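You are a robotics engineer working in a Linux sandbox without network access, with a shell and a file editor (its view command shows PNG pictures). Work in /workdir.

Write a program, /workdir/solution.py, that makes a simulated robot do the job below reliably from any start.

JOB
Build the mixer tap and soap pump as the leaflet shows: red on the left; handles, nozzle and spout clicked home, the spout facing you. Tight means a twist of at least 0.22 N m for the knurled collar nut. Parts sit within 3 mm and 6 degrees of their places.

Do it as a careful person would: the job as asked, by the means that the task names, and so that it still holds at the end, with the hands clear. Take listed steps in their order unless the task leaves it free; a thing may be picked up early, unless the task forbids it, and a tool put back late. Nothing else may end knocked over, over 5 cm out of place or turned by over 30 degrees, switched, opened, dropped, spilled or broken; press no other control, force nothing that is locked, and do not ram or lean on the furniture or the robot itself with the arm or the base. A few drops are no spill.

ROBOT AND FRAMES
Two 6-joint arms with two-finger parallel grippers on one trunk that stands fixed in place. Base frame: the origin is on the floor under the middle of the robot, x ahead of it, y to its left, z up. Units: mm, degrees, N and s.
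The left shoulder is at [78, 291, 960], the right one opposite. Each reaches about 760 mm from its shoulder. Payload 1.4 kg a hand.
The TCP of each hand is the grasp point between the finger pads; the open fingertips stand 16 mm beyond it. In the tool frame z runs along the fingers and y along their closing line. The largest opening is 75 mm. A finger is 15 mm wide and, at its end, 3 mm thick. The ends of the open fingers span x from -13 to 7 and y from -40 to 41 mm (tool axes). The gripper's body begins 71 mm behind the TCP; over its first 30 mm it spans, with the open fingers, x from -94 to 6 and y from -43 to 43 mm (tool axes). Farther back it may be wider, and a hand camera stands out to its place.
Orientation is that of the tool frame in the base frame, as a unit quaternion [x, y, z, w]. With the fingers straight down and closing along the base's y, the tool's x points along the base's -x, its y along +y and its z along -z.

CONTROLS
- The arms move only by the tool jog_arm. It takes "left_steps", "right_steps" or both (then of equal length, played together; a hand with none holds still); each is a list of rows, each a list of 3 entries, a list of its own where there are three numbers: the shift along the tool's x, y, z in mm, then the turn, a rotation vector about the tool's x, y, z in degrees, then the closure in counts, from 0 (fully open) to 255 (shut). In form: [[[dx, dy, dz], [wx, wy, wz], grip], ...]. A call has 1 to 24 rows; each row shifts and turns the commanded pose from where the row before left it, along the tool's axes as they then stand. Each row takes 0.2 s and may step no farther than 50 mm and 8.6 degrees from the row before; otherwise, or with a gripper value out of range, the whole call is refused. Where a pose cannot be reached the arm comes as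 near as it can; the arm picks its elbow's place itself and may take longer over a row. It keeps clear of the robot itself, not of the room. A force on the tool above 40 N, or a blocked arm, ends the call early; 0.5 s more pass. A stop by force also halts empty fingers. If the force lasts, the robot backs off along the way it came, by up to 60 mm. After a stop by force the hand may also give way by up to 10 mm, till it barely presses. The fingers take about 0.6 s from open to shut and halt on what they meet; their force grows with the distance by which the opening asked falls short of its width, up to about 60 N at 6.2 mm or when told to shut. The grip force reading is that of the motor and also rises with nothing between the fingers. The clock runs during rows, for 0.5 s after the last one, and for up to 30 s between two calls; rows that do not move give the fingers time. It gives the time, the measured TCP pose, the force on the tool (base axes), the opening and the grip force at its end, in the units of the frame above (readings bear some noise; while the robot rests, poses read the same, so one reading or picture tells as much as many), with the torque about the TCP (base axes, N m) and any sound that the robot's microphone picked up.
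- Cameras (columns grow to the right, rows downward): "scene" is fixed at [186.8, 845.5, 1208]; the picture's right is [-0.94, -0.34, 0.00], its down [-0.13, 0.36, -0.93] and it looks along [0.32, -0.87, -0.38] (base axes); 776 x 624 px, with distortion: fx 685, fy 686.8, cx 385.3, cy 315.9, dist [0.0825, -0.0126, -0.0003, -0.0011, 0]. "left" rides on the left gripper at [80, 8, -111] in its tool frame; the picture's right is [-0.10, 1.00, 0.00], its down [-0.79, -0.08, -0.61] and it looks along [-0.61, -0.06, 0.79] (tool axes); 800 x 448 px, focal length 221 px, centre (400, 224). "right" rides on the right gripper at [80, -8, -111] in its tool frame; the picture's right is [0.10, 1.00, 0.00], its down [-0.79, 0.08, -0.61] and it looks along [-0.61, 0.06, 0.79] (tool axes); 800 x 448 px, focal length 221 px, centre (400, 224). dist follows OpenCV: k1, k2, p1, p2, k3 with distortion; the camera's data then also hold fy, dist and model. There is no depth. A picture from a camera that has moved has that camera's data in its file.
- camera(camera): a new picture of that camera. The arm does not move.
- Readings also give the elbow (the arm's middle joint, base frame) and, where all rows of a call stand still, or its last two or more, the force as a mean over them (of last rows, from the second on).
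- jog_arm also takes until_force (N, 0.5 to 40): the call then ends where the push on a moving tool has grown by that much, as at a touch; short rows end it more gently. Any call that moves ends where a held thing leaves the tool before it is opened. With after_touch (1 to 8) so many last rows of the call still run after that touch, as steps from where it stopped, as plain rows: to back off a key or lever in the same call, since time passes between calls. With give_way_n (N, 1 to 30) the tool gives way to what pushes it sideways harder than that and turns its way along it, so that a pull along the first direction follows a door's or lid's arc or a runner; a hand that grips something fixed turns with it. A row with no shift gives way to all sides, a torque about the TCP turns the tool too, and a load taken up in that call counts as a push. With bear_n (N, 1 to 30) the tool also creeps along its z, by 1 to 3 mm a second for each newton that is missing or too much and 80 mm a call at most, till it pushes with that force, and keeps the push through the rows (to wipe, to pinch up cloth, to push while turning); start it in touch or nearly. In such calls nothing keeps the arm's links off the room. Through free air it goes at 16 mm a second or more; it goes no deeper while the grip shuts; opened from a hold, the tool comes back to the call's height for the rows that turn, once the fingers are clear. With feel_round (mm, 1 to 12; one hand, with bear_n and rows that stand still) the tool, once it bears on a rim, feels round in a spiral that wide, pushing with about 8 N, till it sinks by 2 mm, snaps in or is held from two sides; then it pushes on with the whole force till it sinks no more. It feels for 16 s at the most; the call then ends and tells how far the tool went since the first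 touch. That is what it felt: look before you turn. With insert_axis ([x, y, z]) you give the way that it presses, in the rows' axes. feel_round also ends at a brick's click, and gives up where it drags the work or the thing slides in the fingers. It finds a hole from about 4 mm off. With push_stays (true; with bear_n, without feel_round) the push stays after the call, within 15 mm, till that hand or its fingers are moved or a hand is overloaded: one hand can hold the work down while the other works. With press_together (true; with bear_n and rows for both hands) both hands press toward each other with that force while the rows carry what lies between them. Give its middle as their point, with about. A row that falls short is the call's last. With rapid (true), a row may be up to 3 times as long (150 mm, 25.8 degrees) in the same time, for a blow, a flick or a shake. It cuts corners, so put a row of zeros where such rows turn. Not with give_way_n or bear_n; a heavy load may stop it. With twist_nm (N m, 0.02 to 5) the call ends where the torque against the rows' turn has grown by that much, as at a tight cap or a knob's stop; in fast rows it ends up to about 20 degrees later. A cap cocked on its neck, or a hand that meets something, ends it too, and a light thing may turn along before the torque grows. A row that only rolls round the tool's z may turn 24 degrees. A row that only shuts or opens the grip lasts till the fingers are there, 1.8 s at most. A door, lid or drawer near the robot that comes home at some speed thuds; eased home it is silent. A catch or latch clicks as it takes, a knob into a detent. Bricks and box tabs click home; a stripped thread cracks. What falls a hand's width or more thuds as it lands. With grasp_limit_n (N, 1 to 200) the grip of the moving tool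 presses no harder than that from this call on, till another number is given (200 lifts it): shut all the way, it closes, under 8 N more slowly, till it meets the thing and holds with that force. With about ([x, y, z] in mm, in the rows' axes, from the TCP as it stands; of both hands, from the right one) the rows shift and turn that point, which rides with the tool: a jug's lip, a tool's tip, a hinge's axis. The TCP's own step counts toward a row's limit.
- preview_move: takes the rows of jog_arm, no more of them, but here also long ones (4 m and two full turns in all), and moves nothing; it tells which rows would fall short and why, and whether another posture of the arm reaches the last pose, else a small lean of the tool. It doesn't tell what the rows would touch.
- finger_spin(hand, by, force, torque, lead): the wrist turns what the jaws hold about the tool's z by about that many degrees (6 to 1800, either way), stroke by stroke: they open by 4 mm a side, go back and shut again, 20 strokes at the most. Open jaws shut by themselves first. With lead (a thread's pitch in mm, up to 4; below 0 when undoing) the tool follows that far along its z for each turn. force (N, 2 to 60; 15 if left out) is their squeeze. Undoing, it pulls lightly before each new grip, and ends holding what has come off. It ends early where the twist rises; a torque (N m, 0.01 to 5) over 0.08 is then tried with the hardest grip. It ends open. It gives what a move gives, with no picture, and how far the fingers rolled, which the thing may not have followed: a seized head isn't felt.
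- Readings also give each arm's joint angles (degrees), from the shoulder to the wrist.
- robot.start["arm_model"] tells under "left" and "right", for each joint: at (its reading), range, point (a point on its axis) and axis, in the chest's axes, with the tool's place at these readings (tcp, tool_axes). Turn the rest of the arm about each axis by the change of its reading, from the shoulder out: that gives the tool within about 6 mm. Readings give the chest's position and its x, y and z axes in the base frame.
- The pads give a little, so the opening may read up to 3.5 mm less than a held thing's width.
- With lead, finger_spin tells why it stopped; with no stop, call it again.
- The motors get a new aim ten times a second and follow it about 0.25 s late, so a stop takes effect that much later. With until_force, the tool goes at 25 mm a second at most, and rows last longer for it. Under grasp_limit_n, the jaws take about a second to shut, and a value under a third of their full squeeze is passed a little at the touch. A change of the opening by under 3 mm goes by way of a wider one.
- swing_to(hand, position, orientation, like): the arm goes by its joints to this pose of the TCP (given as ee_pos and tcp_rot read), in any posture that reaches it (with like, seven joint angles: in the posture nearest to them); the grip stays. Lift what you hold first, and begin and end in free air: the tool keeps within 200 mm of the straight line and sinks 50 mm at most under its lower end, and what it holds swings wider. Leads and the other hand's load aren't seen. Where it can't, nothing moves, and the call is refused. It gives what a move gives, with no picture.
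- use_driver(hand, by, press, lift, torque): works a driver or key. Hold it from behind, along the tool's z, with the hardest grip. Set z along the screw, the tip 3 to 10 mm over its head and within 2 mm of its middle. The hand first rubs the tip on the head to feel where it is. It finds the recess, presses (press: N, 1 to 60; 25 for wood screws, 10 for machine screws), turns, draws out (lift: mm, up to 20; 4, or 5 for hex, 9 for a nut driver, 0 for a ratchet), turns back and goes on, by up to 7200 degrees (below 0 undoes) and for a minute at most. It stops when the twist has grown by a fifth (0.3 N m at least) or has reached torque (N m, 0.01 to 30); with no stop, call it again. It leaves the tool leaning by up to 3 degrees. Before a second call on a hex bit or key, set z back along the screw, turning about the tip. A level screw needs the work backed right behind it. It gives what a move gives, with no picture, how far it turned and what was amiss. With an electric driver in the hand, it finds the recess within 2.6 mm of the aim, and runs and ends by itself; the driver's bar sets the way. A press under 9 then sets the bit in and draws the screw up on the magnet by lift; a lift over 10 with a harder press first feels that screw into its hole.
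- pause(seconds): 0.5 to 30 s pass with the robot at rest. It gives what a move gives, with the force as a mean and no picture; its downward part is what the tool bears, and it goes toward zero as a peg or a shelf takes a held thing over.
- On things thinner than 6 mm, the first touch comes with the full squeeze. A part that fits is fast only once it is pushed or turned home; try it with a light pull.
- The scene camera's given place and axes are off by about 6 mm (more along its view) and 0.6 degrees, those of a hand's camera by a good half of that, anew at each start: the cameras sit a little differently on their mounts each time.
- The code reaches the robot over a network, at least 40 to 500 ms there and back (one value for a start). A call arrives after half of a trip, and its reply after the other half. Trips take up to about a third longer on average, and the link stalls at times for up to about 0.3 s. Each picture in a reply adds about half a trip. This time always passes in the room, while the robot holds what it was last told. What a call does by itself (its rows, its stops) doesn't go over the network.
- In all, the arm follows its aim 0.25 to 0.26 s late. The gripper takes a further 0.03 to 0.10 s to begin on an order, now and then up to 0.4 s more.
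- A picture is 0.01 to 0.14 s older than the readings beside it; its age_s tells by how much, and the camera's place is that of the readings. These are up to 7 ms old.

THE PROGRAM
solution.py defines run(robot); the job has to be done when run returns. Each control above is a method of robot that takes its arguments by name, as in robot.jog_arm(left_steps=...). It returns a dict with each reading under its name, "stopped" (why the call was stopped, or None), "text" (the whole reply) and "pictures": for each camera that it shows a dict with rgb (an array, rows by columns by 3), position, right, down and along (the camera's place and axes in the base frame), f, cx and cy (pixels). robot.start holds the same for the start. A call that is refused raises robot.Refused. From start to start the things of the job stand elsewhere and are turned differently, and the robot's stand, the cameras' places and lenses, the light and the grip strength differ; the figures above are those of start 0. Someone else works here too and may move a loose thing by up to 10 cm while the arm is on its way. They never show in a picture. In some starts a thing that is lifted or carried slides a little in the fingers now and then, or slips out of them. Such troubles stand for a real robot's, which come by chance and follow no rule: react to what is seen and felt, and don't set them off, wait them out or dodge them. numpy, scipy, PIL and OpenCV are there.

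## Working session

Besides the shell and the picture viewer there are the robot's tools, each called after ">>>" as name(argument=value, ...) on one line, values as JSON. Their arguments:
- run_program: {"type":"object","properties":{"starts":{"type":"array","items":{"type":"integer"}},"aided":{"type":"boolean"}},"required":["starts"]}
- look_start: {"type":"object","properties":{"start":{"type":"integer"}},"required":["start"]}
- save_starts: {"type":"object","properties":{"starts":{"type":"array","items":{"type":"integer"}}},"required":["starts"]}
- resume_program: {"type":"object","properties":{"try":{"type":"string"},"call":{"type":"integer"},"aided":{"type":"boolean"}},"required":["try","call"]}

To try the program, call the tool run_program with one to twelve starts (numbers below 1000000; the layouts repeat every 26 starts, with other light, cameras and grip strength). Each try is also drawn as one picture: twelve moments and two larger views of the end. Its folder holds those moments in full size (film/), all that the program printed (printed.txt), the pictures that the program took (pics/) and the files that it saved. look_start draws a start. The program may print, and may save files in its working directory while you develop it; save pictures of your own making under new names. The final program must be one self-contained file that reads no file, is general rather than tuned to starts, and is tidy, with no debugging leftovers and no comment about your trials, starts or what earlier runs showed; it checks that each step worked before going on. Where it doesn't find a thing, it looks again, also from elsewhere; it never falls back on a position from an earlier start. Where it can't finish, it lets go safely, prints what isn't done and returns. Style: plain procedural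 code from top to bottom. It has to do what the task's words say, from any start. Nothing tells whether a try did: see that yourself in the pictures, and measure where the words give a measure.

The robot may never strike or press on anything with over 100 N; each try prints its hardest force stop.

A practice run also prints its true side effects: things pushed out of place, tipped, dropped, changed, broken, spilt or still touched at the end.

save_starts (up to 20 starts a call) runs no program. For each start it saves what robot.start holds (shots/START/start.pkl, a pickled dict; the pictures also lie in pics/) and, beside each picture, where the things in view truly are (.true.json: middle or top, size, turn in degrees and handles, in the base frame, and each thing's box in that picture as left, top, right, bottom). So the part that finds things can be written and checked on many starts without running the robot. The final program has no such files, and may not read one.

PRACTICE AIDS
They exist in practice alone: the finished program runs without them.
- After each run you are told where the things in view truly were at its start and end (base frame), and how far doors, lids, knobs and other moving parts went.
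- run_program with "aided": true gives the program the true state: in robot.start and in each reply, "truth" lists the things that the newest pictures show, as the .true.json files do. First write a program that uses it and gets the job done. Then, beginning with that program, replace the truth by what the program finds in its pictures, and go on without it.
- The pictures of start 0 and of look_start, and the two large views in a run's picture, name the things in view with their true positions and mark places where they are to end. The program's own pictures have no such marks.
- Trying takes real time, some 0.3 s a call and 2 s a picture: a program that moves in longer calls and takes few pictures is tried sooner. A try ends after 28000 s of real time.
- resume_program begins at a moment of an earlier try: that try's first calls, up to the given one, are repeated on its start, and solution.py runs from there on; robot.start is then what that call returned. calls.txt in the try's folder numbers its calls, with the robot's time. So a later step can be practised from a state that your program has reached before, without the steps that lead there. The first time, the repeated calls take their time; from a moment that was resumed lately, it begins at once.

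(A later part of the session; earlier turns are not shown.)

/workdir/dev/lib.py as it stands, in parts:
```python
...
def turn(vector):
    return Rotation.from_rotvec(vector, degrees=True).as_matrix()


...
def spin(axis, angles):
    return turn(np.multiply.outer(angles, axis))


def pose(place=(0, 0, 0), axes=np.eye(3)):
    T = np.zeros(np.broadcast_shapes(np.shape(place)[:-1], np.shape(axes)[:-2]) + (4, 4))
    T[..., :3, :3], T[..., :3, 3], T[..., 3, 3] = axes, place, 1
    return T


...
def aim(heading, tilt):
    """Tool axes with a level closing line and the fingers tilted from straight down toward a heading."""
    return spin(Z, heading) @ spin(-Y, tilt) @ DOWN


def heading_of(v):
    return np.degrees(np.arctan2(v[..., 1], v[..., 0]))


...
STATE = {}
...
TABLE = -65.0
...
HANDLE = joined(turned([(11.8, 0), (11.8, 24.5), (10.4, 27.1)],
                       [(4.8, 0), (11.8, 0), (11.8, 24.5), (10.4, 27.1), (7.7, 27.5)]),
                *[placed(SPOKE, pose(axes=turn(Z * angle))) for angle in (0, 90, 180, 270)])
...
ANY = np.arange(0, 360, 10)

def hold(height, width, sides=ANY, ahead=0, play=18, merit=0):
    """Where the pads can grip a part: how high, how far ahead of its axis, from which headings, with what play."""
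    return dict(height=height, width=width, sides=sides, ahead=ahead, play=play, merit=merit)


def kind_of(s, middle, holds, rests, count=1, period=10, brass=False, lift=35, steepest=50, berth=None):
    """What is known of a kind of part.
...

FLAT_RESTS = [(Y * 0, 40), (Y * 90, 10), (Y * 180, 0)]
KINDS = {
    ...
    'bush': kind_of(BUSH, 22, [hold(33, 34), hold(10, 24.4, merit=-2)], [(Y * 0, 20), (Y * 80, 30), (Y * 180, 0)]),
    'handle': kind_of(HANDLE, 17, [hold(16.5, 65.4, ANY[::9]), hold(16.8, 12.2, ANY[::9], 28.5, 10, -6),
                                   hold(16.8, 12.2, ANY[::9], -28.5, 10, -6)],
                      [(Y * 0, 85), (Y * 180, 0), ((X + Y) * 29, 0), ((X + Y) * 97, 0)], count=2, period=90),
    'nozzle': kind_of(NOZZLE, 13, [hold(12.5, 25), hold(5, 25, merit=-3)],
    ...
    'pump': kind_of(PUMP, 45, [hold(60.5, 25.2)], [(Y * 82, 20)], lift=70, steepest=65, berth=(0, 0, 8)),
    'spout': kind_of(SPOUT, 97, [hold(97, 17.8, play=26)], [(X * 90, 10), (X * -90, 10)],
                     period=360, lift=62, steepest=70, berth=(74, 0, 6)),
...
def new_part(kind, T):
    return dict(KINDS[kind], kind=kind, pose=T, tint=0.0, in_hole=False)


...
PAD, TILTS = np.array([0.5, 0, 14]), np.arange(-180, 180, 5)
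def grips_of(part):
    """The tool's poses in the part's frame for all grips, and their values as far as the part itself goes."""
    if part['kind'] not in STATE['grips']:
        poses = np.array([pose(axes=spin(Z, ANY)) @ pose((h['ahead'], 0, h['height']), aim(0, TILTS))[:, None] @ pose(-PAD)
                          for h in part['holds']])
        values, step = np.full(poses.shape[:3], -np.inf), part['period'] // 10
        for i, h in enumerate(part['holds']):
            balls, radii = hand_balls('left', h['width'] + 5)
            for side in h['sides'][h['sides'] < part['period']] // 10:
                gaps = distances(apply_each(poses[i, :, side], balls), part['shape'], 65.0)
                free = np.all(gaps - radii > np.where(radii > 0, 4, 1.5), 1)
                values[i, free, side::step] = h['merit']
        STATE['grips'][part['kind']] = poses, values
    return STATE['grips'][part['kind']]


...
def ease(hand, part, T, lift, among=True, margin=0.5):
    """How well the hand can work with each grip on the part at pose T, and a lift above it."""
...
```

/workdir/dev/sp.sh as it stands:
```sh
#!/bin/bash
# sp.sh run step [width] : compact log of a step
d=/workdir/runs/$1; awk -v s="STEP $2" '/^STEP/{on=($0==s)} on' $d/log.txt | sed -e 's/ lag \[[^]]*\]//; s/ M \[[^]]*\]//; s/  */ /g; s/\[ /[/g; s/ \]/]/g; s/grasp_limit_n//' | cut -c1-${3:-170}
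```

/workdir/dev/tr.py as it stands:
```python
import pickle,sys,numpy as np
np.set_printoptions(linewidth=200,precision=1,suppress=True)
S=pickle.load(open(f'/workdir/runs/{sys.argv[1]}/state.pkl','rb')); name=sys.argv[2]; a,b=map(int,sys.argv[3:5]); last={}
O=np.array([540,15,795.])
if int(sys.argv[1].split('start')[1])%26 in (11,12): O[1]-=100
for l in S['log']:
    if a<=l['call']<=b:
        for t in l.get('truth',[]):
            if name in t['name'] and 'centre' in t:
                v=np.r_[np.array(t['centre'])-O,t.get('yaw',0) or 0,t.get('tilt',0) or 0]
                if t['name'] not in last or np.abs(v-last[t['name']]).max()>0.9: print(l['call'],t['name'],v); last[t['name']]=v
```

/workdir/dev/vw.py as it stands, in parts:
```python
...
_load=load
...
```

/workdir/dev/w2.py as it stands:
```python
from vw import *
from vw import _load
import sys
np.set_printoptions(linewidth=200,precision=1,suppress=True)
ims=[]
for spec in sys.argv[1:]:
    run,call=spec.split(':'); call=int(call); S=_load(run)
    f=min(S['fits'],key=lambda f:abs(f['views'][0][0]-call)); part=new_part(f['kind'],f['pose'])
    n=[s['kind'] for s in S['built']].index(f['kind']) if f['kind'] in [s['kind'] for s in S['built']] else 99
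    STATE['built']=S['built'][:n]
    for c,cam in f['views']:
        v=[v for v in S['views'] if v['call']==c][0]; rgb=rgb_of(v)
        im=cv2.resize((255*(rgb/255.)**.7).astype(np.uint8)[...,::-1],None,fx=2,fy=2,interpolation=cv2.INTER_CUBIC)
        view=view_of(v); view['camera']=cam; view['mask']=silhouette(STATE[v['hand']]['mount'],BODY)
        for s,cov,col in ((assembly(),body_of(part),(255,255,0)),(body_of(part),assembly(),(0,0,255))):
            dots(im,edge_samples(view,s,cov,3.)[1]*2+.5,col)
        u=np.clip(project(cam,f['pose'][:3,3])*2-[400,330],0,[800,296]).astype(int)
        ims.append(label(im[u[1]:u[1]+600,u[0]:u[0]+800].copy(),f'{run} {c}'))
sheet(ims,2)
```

```bash
cd /workdir/dev; C='s/np.float64//g; s/array//g; s/TRUTH blue cross handle/T/'; ./sp.sh 025_start8 "blue handle" 130 | grep -v -E 'TRUTH red|MARK|travel' | sed "$C" | cut -c1-110 | head -48;  ./sp.sh 025_start8 "blue handle" 130 | grep -E 'DRAG|locate|touch |FOUND|hunch' | grep -v MARK | cut -c1-100 | head -60; python3 tr.py 025_start8 "blue cross" 740 1021 | awk '{printf "%s %s %s %s %s %s %s| ",$1,$6,$7,$8,$9,$10,$11}'
```

```text
STEP blue handle
DRAG blue handle [86.19 43.9 -65.]
 touch -0.3 left
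 742 r 1635.5 [-280.9 -398.9 203.9] h-19 t15.0 F [0.8, 1.1, 0.1] w 0.0 43.2 
 743 l 1640.2 [86.4 63.8 54.] h-73 t45.1 F [-2.14, 0.45, 0.08] w 0.0 42.2 
 locate handle [-1.62 1.5 0.4] 0.52
 745 l 1642.8 [94.8 53.2 32.2] h-74 t45.4 F [-1.3, 1.0, 0.5] w 0.0 43.0 
 746 l 1645.2 [91.3 54.9 6.1] h-75 t45.1 F [1.6, -0.18, 0.08] w 0.0 43.0 
 locate handle [-1.06 1.24 -4.21] 0.4
 touch 0.9 left
 way out [5. 9. 8. 8. 7. 4.]
 748 l 1651.2 [92.1 55.6 3.5] h-73 t45.2 F [-0.9, 1.6, 0.6] w 0.0 43.0 
 749 l 1653.5 [92.2 56.3 -9.2] h-73 t45.3 F [-0.02, 0.38, 0.19] w 0.0 43.3 
 750 l 1655.5 [90. 55.7 -17.4] h-73 t44.6 F [2.36, -0.48, -0.07] w 0.0 43.1 
 751 l 1657.3 [91.2 55.1 -18.5] h-73 t44.8 F [1.43, -0.11, 2.15] w 0.0 43.3 
 752 l 1659.3 [92.5 53.9 -19.1] h-73 t45.4 F [-0.03, 0.57, 2.43] w 0.0 43.2 
 753 l 1661.5 [95.6 52.5 -24.5] h-73 t46.1 F [1.19, 0.04, 1.44] w 0.0 43.2 
 754 l 1663.7 [97.3 52.9 -29.3] h-73 t46.1 F [-2.32, 0.58, 2.07] w 0.0 42.7 
 T [84. 49. -51.] tilt 0 yaw -66.0
 756 l 1666.4 [102. 77.1 -33.2] h-74 t46.0 F [3.99, -1.05, 0.16] w 0.0 42.9 
 T [88. 61. -48.] tilt 25 yaw -37.0
 758 l 1668.5 [102.6 83.7 -34.3] h-73 t45.8 F [2.93, -0.94, 0.43] w 0.0 43.5 
 T [89. 64. -47.] tilt 32 yaw -31.0
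 760 l 1671.6 [96.2 86.1 1.3] h-73 t45.1 F [0.73, -0.1, -0.32] w 0.0 43.5 
LOOK ['handle'] [90. 75. -53.]
 761 l 1674.5 [56.8 169.2 63.9] h-75 t45.0 F [2.17, -0.12, 0.01] w 74.8 0.0 
 hunch 530 [88.78 52.82 -48.] handle/0 0.56 handle/180 0.38 handle/41 0.32
LOOK ['handle'] [88.78 52.82 -48.]
 763 l 1679.3 [10.9 134.3 143.3] h-51 t30.5 F [-2.04, 0.33, -0.37] w 74.8 0.1 
 hunch 426 [88.72 53.76 -48.] handle/0 0.54 handle/41 0.31 handle/180 0.28
LOOK ['handle'] [60. 15. -53.]
 765 l 1685.5 [-297. 360.9 206.7] h21 t15.5 F [0.9, 0.5, 0.2] w 74.8 0.1 
 766 r 1689.8 [-43.5 -43.5 141.8] h33 t30.2 F [-0.83, -0.5, -0.32] w 74.6 0.1 
 hunch 426 [88.72 53.76 -48.] handle/0 0.54 handle/41 0.31 handle/180 0.28
LOOK ['handle'] [30. 195. -53.]
 768 r 1696.3 [-281.6 -396.9 200.8] h-19 t14.9 F [-1.4, 0.1, -1.2] w 74.6 0.1 
 769 l 1700.4 [32. 184.1 56.1] h18 t15.3 F [-1.93, 0.46, -0.33] w 74.8 0.0 
 hunch 426 [88.72 53.76 -48.] handle/0 0.54 handle/41 0.31 handle/180 0.28
LOOK ['handle'] [90. -45. -53.]
 771 l 1707.8 [-298.6 362.6 205.1] h21 t14.7 F [-0.7, -0.1, -0.4] w 74.8 0.0 
 772 r 1711.9 [18.6 -136.9 140.3] h55 t30.1 F [-2.6, -0.46, -0.17] w 74.6 0.1 
 hunch 397 [88.39 54.99 -48.] handle/0 0.40 handle/137 0.29 handle/41 0.28
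LOOK ['handle'] [-150. 225. -53.]
 774 r 1721.4 [-282.2 -397.9 201.] h-18 t15.0 F [0.4, -0.4, -0.2] w 74.6 0.0 
 775 l 1725.2 [-117.1 208.6 12.1] h-10 t0.4 F [-1.45, 0.63, 0.19] w 74.8 0.0 
 hunch 397 [88.39 54.99 -48.] handle/0 0.40 handle/137 0.29 handle/41 0.28
LOOK ['handle'] [30. -225. -53.]
 777 l 1734.2 [-299.2 361.8 208.] h21 t15.0 F [-0.2, 0.1, -1.6] w 74.8 0.1 
DRAG blue handle [86.19 43.9 -65.]
 touch -0.3 left
 locate handle [-1.62 1.5 0.4] 0.52
 locate handle [-1.06 1.24 -4.21] 0.4
 touch 0.9 left
 hunch 530 [88.78 52.82 -48.] handle/0 0.56 handle/180 0.38 handle/41 0.32
 hunch 426 [88.72 53.76 -48.] handle/0 0.54 handle/41 0.31 handle/180 0.28
 hunch 426 [88.72 53.76 -48.] handle/0 0.54 handle/41 0.31 handle/180 0.28
 hunch 426 [88.72 53.76 -48.] handle/0 0.54 handle/41 0.31 handle/180 0.28
 hunch 397 [88.39 54.99 -48.] handle/0 0.40 handle/137 0.29 handle/41 0.28
 hunch 397 [88.39 54.99 -48.] handle/0 0.40 handle/137 0.29 handle/41 0.28
 hunch 351 [88.39 54.99 -48.] handle/0 0.40 handle/41 0.29 handle/137 0.24
 hunch 351 [88.39 54.99 -48.] handle/0 0.40 handle/41 0.29 handle/137 0.24
 hunch 351 [88.39 54.99 -48.] handle/0 0.40 handle/41 0.29 handle/137 0.24
 hunch 351 [88.39 54.99 -48.] handle/0 0.40 handle/41 0.29 handle/137 0.24
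 hunch 351 [88.39 54.99 -48.] handle/0 0.40 handle/41 0.29 handle/137 0.24
 hunch 351 [88.39 54.99 -48.] handle/0 0.40 handle/41 0.29 handle/137 0.24
 hunch 351 [88.39 54.99 -48.] handle/0 0.40 handle/41 0.29 handle/137 0.24
 hunch 351 [88.39 54.99 -48.] handle/0 0.40 handle/41 0.29 handle/137 0.24
 hunch 476 [-17.81 -173.62 -44.45] handle/41 0.34 handle/137 0.27 handle/0 0.08
 hunch 351 [88.39 54.99 -48.] handle/0 0.40 handle/41 0.29 handle/137 0.24
 hunch 351 [88.39 54.99 -48.] handle/0 0.40 handle/41 0.29 handle/137 0.24
 hunch 351 [88.39 54.99 -48.] handle/0 0.40 handle/41 0.29 handle/137 0.24
 hunch 351 [88.39 54.99 -48.] handle/0 0.40 handle/41 0.29 handle/137 0.24
 hunch 351 [88.39 54.99 -48.] handle/0 0.40 handle/41 0.29 handle/137 0.24
 hunch 351 [88.39 54.99 -48.] handle/0 0.40 handle/41 0.29 handle/137 0.24
 hunch 351 [88.39 54.99 -48.] handle/0 0.40 handle/41 0.29 handle/137 0.24
FOUND handle [88.39 54.99 -65.] tilt 0 yaw 38 tint -0.10
DRAG blue handle [88.39 54.99 -65.]
 touch 2.8 left
 locate handle [10.33 1.23 1.02] 0.44
 locate handle [0. 0. -0.] 0.0
 hunch 564 [88.46 53.29 -48.] handle/0 0.49 handle/180 0.48 handle/41 0.31
 hunch 429 [88.61 50.96 -54.9] handle/180 0.41 handle/0 0.39 handle/41 0.32
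 hunch 425 [88.67 51.04 -54.9] handle/180 0.45 handle/0 0.39 handle/41 0.31
 hunch 398 [87.77 55.48 -48.] handle/0 0.37 handle/41 0.26 handle/180 0.21
 hunch 402 [87.75 54.94 -48.] handle/0 0.45 handle/180 0.34 handle/137 0.26
 hunch 402 [87.75 54.94 -48.] handle/0 0.45 handle/180 0.34 handle/137 0.26
 hunch 402 [87.75 54.94 -48.] handle/0 0.45 handle/180 0.34 handle/137 0.26
 hunch 402 [87.75 54.94 -48.] handle/0 0.45 handle/180 0.34 handle/137 0.26
 hunch 402 [87.75 54.94 -48.] handle/0 0.45 handle/180 0.34 handle/137 0.26
 hunch 402 [87.75 54.94 -48.] handle/0 0.45 handle/180 0.34 handle/137 0.26
 hunch 402 [87.75 54.94 -48.] handle/0 0.45 handle/180 0.34 handle/137 0.26
 hunch 402 [87.75 54.94 -48.] handle/0 0.45 handle/180 0.34 handle/137 0.26
 hunch 402 [87.75 54.94 -48.] handle/0 0.45 handle/180 0.34 handle/137 0.26
 hunch 298 [88.04 55.06 -48.] handle/0 0.47 handle/180 0.37 handle/41 0.35
 hunch 298 [88.04 55.06 -48.] handle/0 0.47 handle/180 0.37 handle/41 0.35
 hunch 298 [88.04 55.06 -48.] handle/0 0.47 handle/180 0.37 handle/41 0.35
 hunch 298 [88.04 55.06 -48.] handle/0 0.47 handle/180 0.37 handle/41 0.35
 hunch 298 [88.04 55.06 -48.] handle/0 0.47 handle/180 0.37 handle/41 0.35
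 hunch 298 [88.04 55.06 -48.] handle/0 0.47 handle/180 0.37 handle/41 0.35
 hunch 303 [88.09 54.62 -48.] handle/0 0.48 handle/180 0.29 handle/41 0.29
 hunch 303 [88.09 54.62 -48.] handle/0 0.48 handle/180 0.29 handle/41 0.29
 hunch 303 [88.09 54.62 -48.] handle/0 0.48 handle/180 0.29 handle/41 0.29
FOUND handle [88.09 54.62 -65.] tilt 0 yaw 50 tint -0.08
DRAG blue handle [88.09 54.62 -65.]
 touch 2.4 left
 locate handle [-0.75 1.86 0.97] 0.37
 locate handle [0. 0. -0.] 0.0
 hunch 536 [89.1 50.38 -48.] handle/0 0.49 handle/180 0.48 handle/41 0.30
742 86. 49. -51. -66. 0.] | 751 86. 49. -51. -66. 1.] | 752 86. 49. -51. -66. 0.] | 753 85. 49. -51. -66. 0.] | 754 84. 49. -51. -66. 0.] | 756 88. 61. -48. -37. 25.] | 758 89. 64. -47. -31. 32.] | 760 88. 57. -51. -40. 0.] | 911 91. 57. -49. -40. 10.] | 919 89. 55. -51. -50. 0.] | 956 87. 57. -51. -50. 0.] | 960 89. 63. -48. -35. 18.] | 962 93. 75. -47. -13. 32.] | 964 95. 69. -51. -8. 0.] | 
```

```bash
cd /workdir/dev; cp -r src src_025; cp main.py main_025.py; sed -n '/^# The left hand.s visible/,$p' src/b_shapes.py | tail -n 32; python3 - <<'E'
import re
p='src/b_tparts.py'; s=open(p).read()
s=s.replace('''def hold(height, width, sides=ANY, ahead=0, play=18, merit=0):
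    """Where the pads can grip a part: how high, how far ahead of its axis, from which headings, with what play."""
    return dict(height=height, width=width, sides=sides, ahead=ahead, play=play, merit=merit)
''','''def hold(height, width, sides=ANY, ahead=0, play=18, merit=0, skew=0, depth=0):
    """Where the pads can grip a part: how high, how far ahead of its axis, from which sides and with what play.

    Skew turns the hand off the line to the axis, and depth is how much farther than usual the fingers reach.
    """
    return dict(height=height, width=width, sides=sides, ahead=ahead, play=play, merit=merit, skew=skew, depth=depth)
''')
s=s.replace('''    'handle': kind_of(HANDLE, 17, [hold(16.5, 65.4, ANY[::9]), hold(16.8, 12.2, ANY[::9], 28.5, 10, -6),
                                   hold(16.8, 12.2, ANY[::9], -28.5, 10, -6)],
''','''    'handle': kind_of(HANDLE, 17, [hold(16.5, 65.4, ANY[::9]), *KNOB_HOLDS],
''')
s=s.replace('''FLAT_RESTS =''','''KNOB_HOLDS = [hold(16.8, 12.2, ANY[::9], ahead, 10, -6 - abs(skew) / 3, skew)
              for ahead, skew in [(28.5, 0)] + [(-28.5, skew) for skew in (0, 15, -15, 30, -30, 45, -45)]]
FLAT_RESTS =''')
s=s.replace("[hold(97, 17.8, play=26)]","[hold(97, 17.8, play=26, depth=5)]")
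open(p,'w').write(s)
p='src/h_grips.py'; s=open(p).read()
s=s.replace('''        poses = np.array([pose(axes=spin(Z, ANY)) @ pose((h['ahead'], 0, h['height']), aim(0, TILTS))[:, None] @ pose(-PAD)
                          for h in part['holds']])
''','''        poses = np.array([pose(axes=spin(Z, ANY)) @ pose((h['ahead'], 0, h['height']), aim(h['skew'], TILTS))[:, None]
                          @ pose(Z * h['depth'] - PAD) for h in part['holds']])
''')
open(p,'w').write(s)
E
sh mk.sh; cat > w4.py <<'E'
from vw import *
from vw import _load
import lib,time
np.set_printoptions(linewidth=200,precision=0,suppress=True)
S=_load('025_start8'); STATE['loose']=[p for p in S['loose'] if p['kind']!='handle']
t0=time.time()
for y in (50,60,70,80,90,100):
    row=''
    for x in (86,94,102,110):
        for yaw in range(0,90,10):
            p=new_part('handle',pose((x,y,TABLE),turn(Z*yaw))); v=ease('left',p,p['pose'],50)
            row+=str(np.unravel_index(v.argmax(),v.shape)[0]) if v.max()>-np.inf else '.'
        row+='  '
    print(y,row)
print(time.time()-t0)
E
python3 w4.py
```

```text
BODY = np.vstack([grid([-94, 7], [-46, 46], [-61, -101]), grid([-12], [-34, 34], [-130])])
# Cuts through a finger from its tip to its root: z, far x, thickness.
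FINGER_CUTS = np.array([[16, -7, 2.5], [9, -13, 3.5], [2, -20, 4.6], [-5, -26, 5.7], [-13, -34, 7], [-24, -44, 12],
                        [-35, -55, 17.5], [-47, -67, 23], [-60, -80, 26], [-72, -92, 26]])


def finger_shape(hand, width):
    rows = FINGER_EDGES[FINGER_EDGES[:, 1] <= width]
    ends = rows[:, 2:] + rows[:, :1] * width / 2 * np.r_[Y, Y]
    return shape(edges=ends * np.tile([1, SIDE[hand], 1], 2))


def finger_points(side, width, cuts=FINGER_CUTS, rough=True):
    return np.array([[x, side * (width / 2 + y), z] for z, far, thick in cuts
                     for x in np.linspace(7, far, 4 if rough or z < -30 else (21 - int(far)) // 7) for y in (0, thick)])


def finger_clouds(side, width):
    return [finger_points(side, width, cuts) for cuts in (FINGER_CUTS[:5], FINGER_CUTS[4:])]


def hand_balls(hand, width, rough=False):
    """The fingers, gripper body, wrist and camera as balls in the tool's frame: middles and radii."""
    fingers = np.vstack([finger_points(side, width, rough=rough) for side in (1, -1)])
    if rough:
        fingers = fingers.reshape(2, -1, 4, 2, 3)[:, [0, 2, 4, 5, 6, 7], ::3, 1].reshape(-1, 3)
    body = grid(np.linspace(-89, 1, 5 if rough else 8), np.linspace(-38, 38, 4 if rough else 7), [-77, -95])
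    body = body[(np.abs(body[:, 0] + 44) > 44) | (np.abs(body[:, 1]) > 37)]
    wrist = np.array([[-44, 0, -125], [-44, 0, -165], [-60, 0, -215]])
    camera = np.array([[88, 9 * SIDE[hand], -121], [55, 6 * SIDE[hand], -124], [20, 3 * SIDE[hand], -126]])
    radii = np.r_[np.zeros(len(fingers)), np.full(len(body), 7), 36, 45, 55, 23, 10, 10]
    return np.vstack([fingers, body, wrist, camera]), radii
50 .........  .........  .........  .........  
60 .........  .........  3........  ........5  
70 .........  ........5  3.......5  5324....5  
80 .........  32......5  332.....5  5324....5  
90 32...1..5  32......5  3324....5  53224...5  
100 32..11115  3224....5  33226...0  532226..5  
9.623711109161377
```

```bash
cd /workdir/dev; python3 tr.py 025_start3 "blue cross" 655 998 | tail -4; python3 tr.py 025_start14 "blue cross" 1470 1618 | tail -5; python3 tr.py 025_start0 "spout" 850 880 | grep swivel;  python3 tr.py 025_start2 "spout" 810 870 | grep swivel; grep -E "PLAN red handle|MISHAP" mk/all_1.txt | cut -c1-150 | head -20; sed -n '/^def shape(/,/^def clouds_of/p' src/b_shapes.py | grep -A3 '^def ' | grep -v '^--' | head -70
```

```text
661 blue cross handle [  1. -76.  99.  -4.   1.]
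662 blue cross handle [  1. -75.  93.  -4.   1.]
663 blue cross handle [  1. -75.  91.  -4.   1.]
664 blue cross handle [  1. -75.  90.  -4.   0.]
1477 blue cross handle [  0. -75.  98.  -3.   1.]
1478 blue cross handle [  0. -75.  91.  -3.   1.]
1479 blue cross handle [  1. -75.  91.  -3.   1.]
1480 blue cross handle [  1. -75.  90.  -3.   1.]
1481 blue cross handle [  1. -75.  90.  -3.   0.]
850 swivel spout [  19. -328.   47.   50.    2.]
864 swivel spout [   3. -242.   48.  150.    1.]
865 swivel spout [   4. -241.   47.  150.    2.]
872 swivel spout [   4. -241.   47.  149.    2.]
873 swivel spout [   4. -242.   48.  149.    1.]
876 swivel spout [  -1. -242.  102.  150.    2.]
877 swivel spout [  -1. -242.  109.  150.    2.]
878 swivel spout [-49.   2. 203. -92.   2.]
879 swivel spout [-48.   1. 203. -92.   2.]
880 swivel spout [-48.   2. 192. -92.   2.]
811 swivel spout [  19. -328.   47.   50.    2.]
827 swivel spout [  19. -328.   47.   49.    2.]
830 swivel spout [  29. -276.   48.  106.    1.]
832 swivel spout [  31. -276.   47.  105.    2.]
836 swivel spout [  31. -279.   48.  105.    3.]
842 swivel spout [  30. -279.   48.  105.    3.]
844 swivel spout [  28. -280.  103.  105.    3.]
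845 swivel spout [  28. -279.  108.  105.    3.]
846 swivel spout [ -76.    5.  201. -111.   11.]
847 swivel spout [ -50.   12.  200. -102.    4.]
849 swivel spout [ -50.   13.  187. -102.    4.]
852 swivel spout [ -49.   10.  186. -102.    1.]
855 swivel spout [-66. -10. 186. -94.   3.]
858 swivel spout [-63.  -9. 186. -94.   2.]
861 swivel spout [-52.  -7. 189. -97.   3.]
864 swivel spout [-50.  -8. 190. -98.   2.]
867 swivel spout [-50.  -7. 193. -99.   1.]
870 swivel spout [-51.  -8. 195. -99.   1.]
   PLAN red handle left False [-136.95 -166.39  -37.9 ] -> [-203.47   35.33  -33.6 ] hold 0 tilt -130 headings [-50, -120] lean 85
def shape(cones=(), rims=(), edges=(), boxes=()):
    kinds = zip(('cones', 'rims', 'edges', 'boxes'), (cones, rims, edges, boxes), ((8,), (7,), (6,), (4, 4)))
    return {name: np.array(rows, float).reshape(-1, *size) for name, rows, size in kinds}

def joined(*shapes):
    return {name: np.concatenate([s[name] for s in (shape(),) + shapes]) for name in shape()}


def placed(s, T):
    cones, rims, edges, boxes = s['cones'], s['rims'], s['edges'], s['boxes'].copy()
    boxes[:, :3] = T[:3, :3] @ boxes[:, :3] + np.outer(T[:3, 3], [0, 0, 0, 1])
    return shape(np.c_[apply(T, cones[:, :3]), cones[:, 3], apply(T, cones[:, 4:7]), cones[:, 7]],
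def turned(profile, rims=()):
    """A round shape about z from the (radius, z) corners of its outline and those of its visible rims."""
    cones = [[0, 0, z0, r0, 0, 0, z1, r1] for (r0, z0), (r1, z1) in zip(profile, profile[1:]) if z1 > z0]
    return shape(cones, [[0, 0, z, 0, 0, 1, r] for r, z in rims])
def box(low, high):
    T = pose(np.add(low, high) / 2)
    T[3, :3] = np.subtract(high, low) / 2
    return shape(boxes=[T])
def block(low, high):
    """A box whose edges show."""
    corners = grid(*zip(low, high))
    edges = [np.r_[a, b] for i, a in enumerate(corners) for b in corners[:i] if np.sum(a != b) == 1]
def rod(points, radii):
    return shape([np.r_[a, ra, b, rb] for a, ra, b, rb in zip(points, radii, points[1:], radii[1:])])


def pieces(s):
    """Each cone and box of a shape as a shape of its own, with points that span it."""
    angles = np.arange(16)[:, None] * np.pi / 8
    for cone in s['cones']:
def clouds_of(s):
```

```bash
cd /workdir/dev; ./sp.sh 025_start3 "blue handle" 130 | grep -E 'held|miss|locate|PLAN'; cat > w5.py <<'E'
from vw import *
from vw import _load
import lib
np.set_printoptions(linewidth=200,precision=1,suppress=True)
NAME={'red handle':'red cross','blue handle':'blue cross','soap nozzle':'nozzle','spout':'swivel'}
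for s in (0,1,2,3,7,8,11,14):
    S=_load(f'025_start{s}'); V={v['call']:v for v in S['views']}; L={l['call']:l for l in S['log']}; out={}
    for f in S['fits']:
        c=f['views'][0][0]; tag=V[c]['tag']
        if tag in NAME:
            ts=[t for k in (c-1,c+2) if k in L for t in L[k].get('truth',[]) if NAME[tag] in t['name'] and 'centre' in t]
            if ts: out.setdefault(tag,[]).append(((heading_of(f['pose'][:3,0])+90-ts[0]['yaw'])+45)%90-45)
    print(s,{k:np.array(v[:8]).round(1).tolist() for k,v in out.items()})
E
python3 w5.py; python3 w2.py 025_start3:659
```

```text
PLAN blue handle left True [42.47 185.8 -65.] -> [0. -75. 76.] hold 0 tilt 45 headings [-49, 0] lean 0
 locate handle [0.59 -0.91 -2.93] 0.7
 locate handle [-1.02 2. -1.94] 0.55
 held [0.03 -2.08 2.7 2.11 -0.39 -0.28] [0.31 0.35] at [-0.29 -74.11 94.4] [-2.32 -0.53]
 miss [-2.33 -0.49 2.13 0.89 0.29 3.4]
 held [0.78 3.04 1.56 -3.1 0.2 1.23] [0.31 0.38] at [-3.64 -74.11 93.2] [2.96 -0.57]
 miss [2.95 -0.62 2.02 0.89 3.64 2.2]
 held [0.13 0.88 0.64 0.33 0.13 -0.28] [0.34 0.43] at [-0. -74.78 91.21] [1.22 -0.41]
 miss [0.64 -0.29 0.23 0.12 0.06 0.38]
0 {'soap nozzle': [-0.8, 1.0, 0.4, 0.7], 'red handle': [-0.3, -0.7, -0.8, -0.2], 'blue handle': [-0.4, 0.1, -0.3], 'spout': [0.2, -0.9, 0.2, -1.1, -0.9, -0.6, -0.4, 0.2]}
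1 {'soap nozzle': [-0.3, -1.3, -0.9, -1.4], 'red handle': [0.3, -0.5, -0.7, -0.2], 'blue handle': [-0.1, -0.1, -0.1, -0.1]}
2 {'soap nozzle': [-0.4, -0.4, -1.0], 'red handle': [-0.5, 0.2, -0.2, 0.1], 'blue handle': [-0.1, -0.5, -0.3], 'spout': [12.0, 4.4, 5.1, 8.1, 8.2, 8.9, 9.0, 9.3]}
3 {'soap nozzle': [-1.6, -1.2, -1.2], 'red handle': [-0.6, 0.2], 'blue handle': [2.1, 4.0, 4.7], 'spout': [12.5, 0.3, -0.3, -0.6, -0.4, 0.4, 0.3, 0.6]}
7 {'soap nozzle': [-1.2, 0.2, -1.3, -2.5, 0.8, -0.6, 0.6, 0.5], 'red handle': [-1.0, -0.4, -0.6, -0.6, -0.8], 'blue handle': [-0.1, -0.2, 0.1, -0.3], 'spout': [-0.2, -0.1, 1.5, 0.2, -4.1, -0.4, -0.2, 0.4]}
8 {'soap nozzle': [1.1, 1.0], 'red handle': [-0.2, 0.3, 0.3]}
11 {'soap nozzle': [-0.8, -0.3, -0.9, -0.9], 'red handle': [-0.7, -1.2, -1.1, -1.1], 'blue handle': [-0.1, -1.0, -0.4, -0.8], 'spout': [-0.8, -1.6]}
14 {'soap nozzle': [-0.1, -0.2, 0.3, -1.5, 0.1, -0.8, -0.7, -0.5], 'red handle': [-6.9, -0.4, -1.1], 'blue handle': [2.3, 2.3, 2.1, 2.6, 2.2, 2.9, 2.9, 2.8], 'spout': [8.5, -0.1, -0.1, 6.7, 1.0, 1.3, 0.8, -0.4]}
```

```bash
cd /workdir/dev; wc -l src/*.py main.py; nproc; df -h /workdir | tail -1; cat main.py
```

```text
  154 src/a_geometry.py
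  197 src/b_shapes.py
  101 src/b_tparts.py
  146 src/c_vision.py
   80 src/d_motion.py
   23 src/dbg.py
  135 src/e_calibrate.py
  158 src/f_plan.py
  308 src/g_find.py
  142 src/h_grips.py
  378 src/i_handle.py
  143 main.py
 1965 total
2
/dev/vda        252G  5.7G   76G   7% /


# ---------------------------------------------------------------- the job

def step_of(name, y, seat, mouth, yaw=0, clicks=False):
    """A step of the leaflet: the part, its seat, and the height at which it first meets the tap."""
    return dict(name=name, kind=name.split()[-1], seat=pose((0, y, seat), turn(Z * yaw)), mouth=mouth, clicks=clicks,
                colour={'red': 1, 'blue': -1}.get(name.split()[0], 0))


STEPS = [step_of('soap pump flange', -170, -22.6, 0), step_of('spout bush', 0, 36.2, 62.2),
         step_of('red cartridge', 75, 36, 61.4), step_of('blue cartridge', -75, 36, 61.4),
         step_of('left collar nut', 75, 57, 87), step_of('right collar nut', -75, 57, 87),
         step_of('trim ring', 0, 62.2, 71.2), step_of('left shroud', 75, 50, 87), step_of('right shroud', -75, 50, 87),
         step_of('soap pump', -170, -30.6, 21.4), step_of('soap nozzle', -170, 37.5, 48.4, 180, True),
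         step_of('red handle', 75, 76, 87, 0, True), step_of('blue handle', -75, 76, 87, 0, True),
         step_of('spout', 0, 33.5, 75.3, 180, True)]
NUT_DOWN = 52


def preferred(step):
    """Of the loose parts of the step's kind, the one of its colour, or else the one on its side."""
    return max(loose(step['kind']), key=lambda part: step['colour'] * part['tint'] if step['colour']
               else step['seat'][1, 3] * part['pose'][1, 3])


def choose(step, brought):
    """The part for a step, searched for if need be: also in its seat, if it has been brought there."""
    rises = np.arange(0, step['mouth'] - step['seat'][2, 3] + 2, 2.0)
    yaws = yaws_of(KINDS[step['kind']], np.eye(3), 15)
    sixes = grid([0], [0], yaws, [0], [0], rises)
    seat = step['seat'] @ nudge(sixes) if brought else None
    views = search([step['kind']], seat=seat)
    if lacking(step['kind']):
        STATE['loose'] = [part for part in STATE['loose'] if part['in_hole'] or part['kind'] == 'rack']
        search([step['kind']], search(list(KINDS), views, tumbled=False)[len(views):], seat=seat)
    if lacking(step['kind']):
        raise Unfinished(f"a {step['kind']} was not found")
    parts = loose(step['kind'])
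    if step['colour'] and len(parts) > 1 and abs(parts[0]['tint'] - parts[1]['tint']) < 0.1:
        for part in parts:
            view = look_at(middle_of(part))
            if view:
                locate(view, part, 11)
    return preferred(step)


def fit(step):
    """Brings a part to its seat, by way of the table if need be, and starts over after a mishap. Gives it."""
    mishaps, brought = [], False
    for _ in range(16):
        try:
            part = choose(step, brought)
            next_move = plan(part, step['seat'], step['mouth'] - step['seat'][2, 3] + 25, 3 * len(mishaps))
            if next_move is None:
                say('DRAG', step['name'], part['pose'][:3, 3])  #D
                drag(part)
                continue
            hand, grip, place, final = next_move
            say('PLAN', step['name'], hand, final, part['pose'][:3, 3], '->', place[:3, 3], 'hold', grip[0], 'tilt', TILTS[grip[1]], 'headings', [round(heading_of((T @ grips_of(part)[0][grip])[:3, 1]) - 90) for T in (part['pose'], place)], 'lean %.0f' % np.degrees(np.arccos(np.clip(place[2, 2], -1, 1))))  #D
            part.update(hold=part['holds'][grip[0]], grip=grip)
            approach(hand, part, grips_of(part)[0][grip], wide(part['hold']))
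            if step['colour'] and preferred(step) is not part:
                continue
            in_place = part['in_hole'] and not final and np.linalg.norm((place - part['pose'])[:2, 3]) < 20
            grasp(hand, part)
            if in_place:
                swivel(hand, part, place)
                continue
            lift_out(hand, part)
            if not final:
                set_down(hand, part, place)
                continue
            brought = True
            insert(hand, part, place, step)
            if seen_at(hand, part, step['seat'])[1] < 0.12:
                STATE['hint'] = step['seat'][:3, 3]
                raise Unfinished(f"the {step['name']} is not in its seat")
            return dict(part, pose=step['seat'])
        except Unfinished as mishap:
            say('MISHAP', mishap, STATE.get('calls'))  #D
            mishaps.append(mishap)
            if len(mishaps) > 7 or 'not found' in str(mishap):
                raise
            empty_hands()
    raise Unfinished(f"the {step['name']} could not be brought to its seat")


def empty_hands():
    """Frees both hands, also where a part slips or the way is barred while it is being put down."""
    for hand in SIDE:
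        for _ in range(3):
            try:
                let_go(hand)
            except Unfinished:
                continue
        if STATE[hand]['load']:
            release(hand)


def get_bearings():
    """Learns the errors of both arms and finds the rack and the parts."""
    views = []
    for hand in SIDE:
        move(hand, home(hand))
    STATE['tag'] = 'cal'  #D
    for hand in SIDE:
        views.append(calibrate(hand))
        note_cast(views[-1])
    STATE['tag'] = 'survey'  #D
    views = search(['rack'], views[0][1:] + views[1][1:], tumbled=False)
    if lacking('rack'):
        raise Unfinished('the rack was not found')
    search(list(KINDS), views, tumbled=False)


def run(robot):
    set_up(robot)
    to_do = list(STEPS)
    try:
        get_bearings()
        mark('bearings')  #D
        while to_do:
            say('STEP', to_do[0]['name']); STATE['tag'] = to_do[0]['name']  #D
            part = fit(to_do[0])
            if part['kind'] == 'nut':
                part['pose'] = pose(np.r_[part['pose'][:2, 3], NUT_DOWN])
                tighten(part['pose'][:3, 3])
            STATE['built'].append(part)
            mark(to_do[0]['name'].replace(' ', '_'))  #D
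            to_do.pop(0)
        print('The mixer tap and the soap pump are built.')
    except Exception as problem:
        import traceback; say('FAILED', problem, '' if isinstance(problem, Unfinished) else traceback.format_exc())  #D
        print(f'Stopped: {problem}. Not done:', ', '.join(step['name'] for step in to_do))
        empty_hands()
    finally:  #D
        dump()  #D
    for hand in SIDE:
        try:
            go_home(hand)
        except Unfinished:
            move(hand, shifted(commanded(hand), Z * 60))
```

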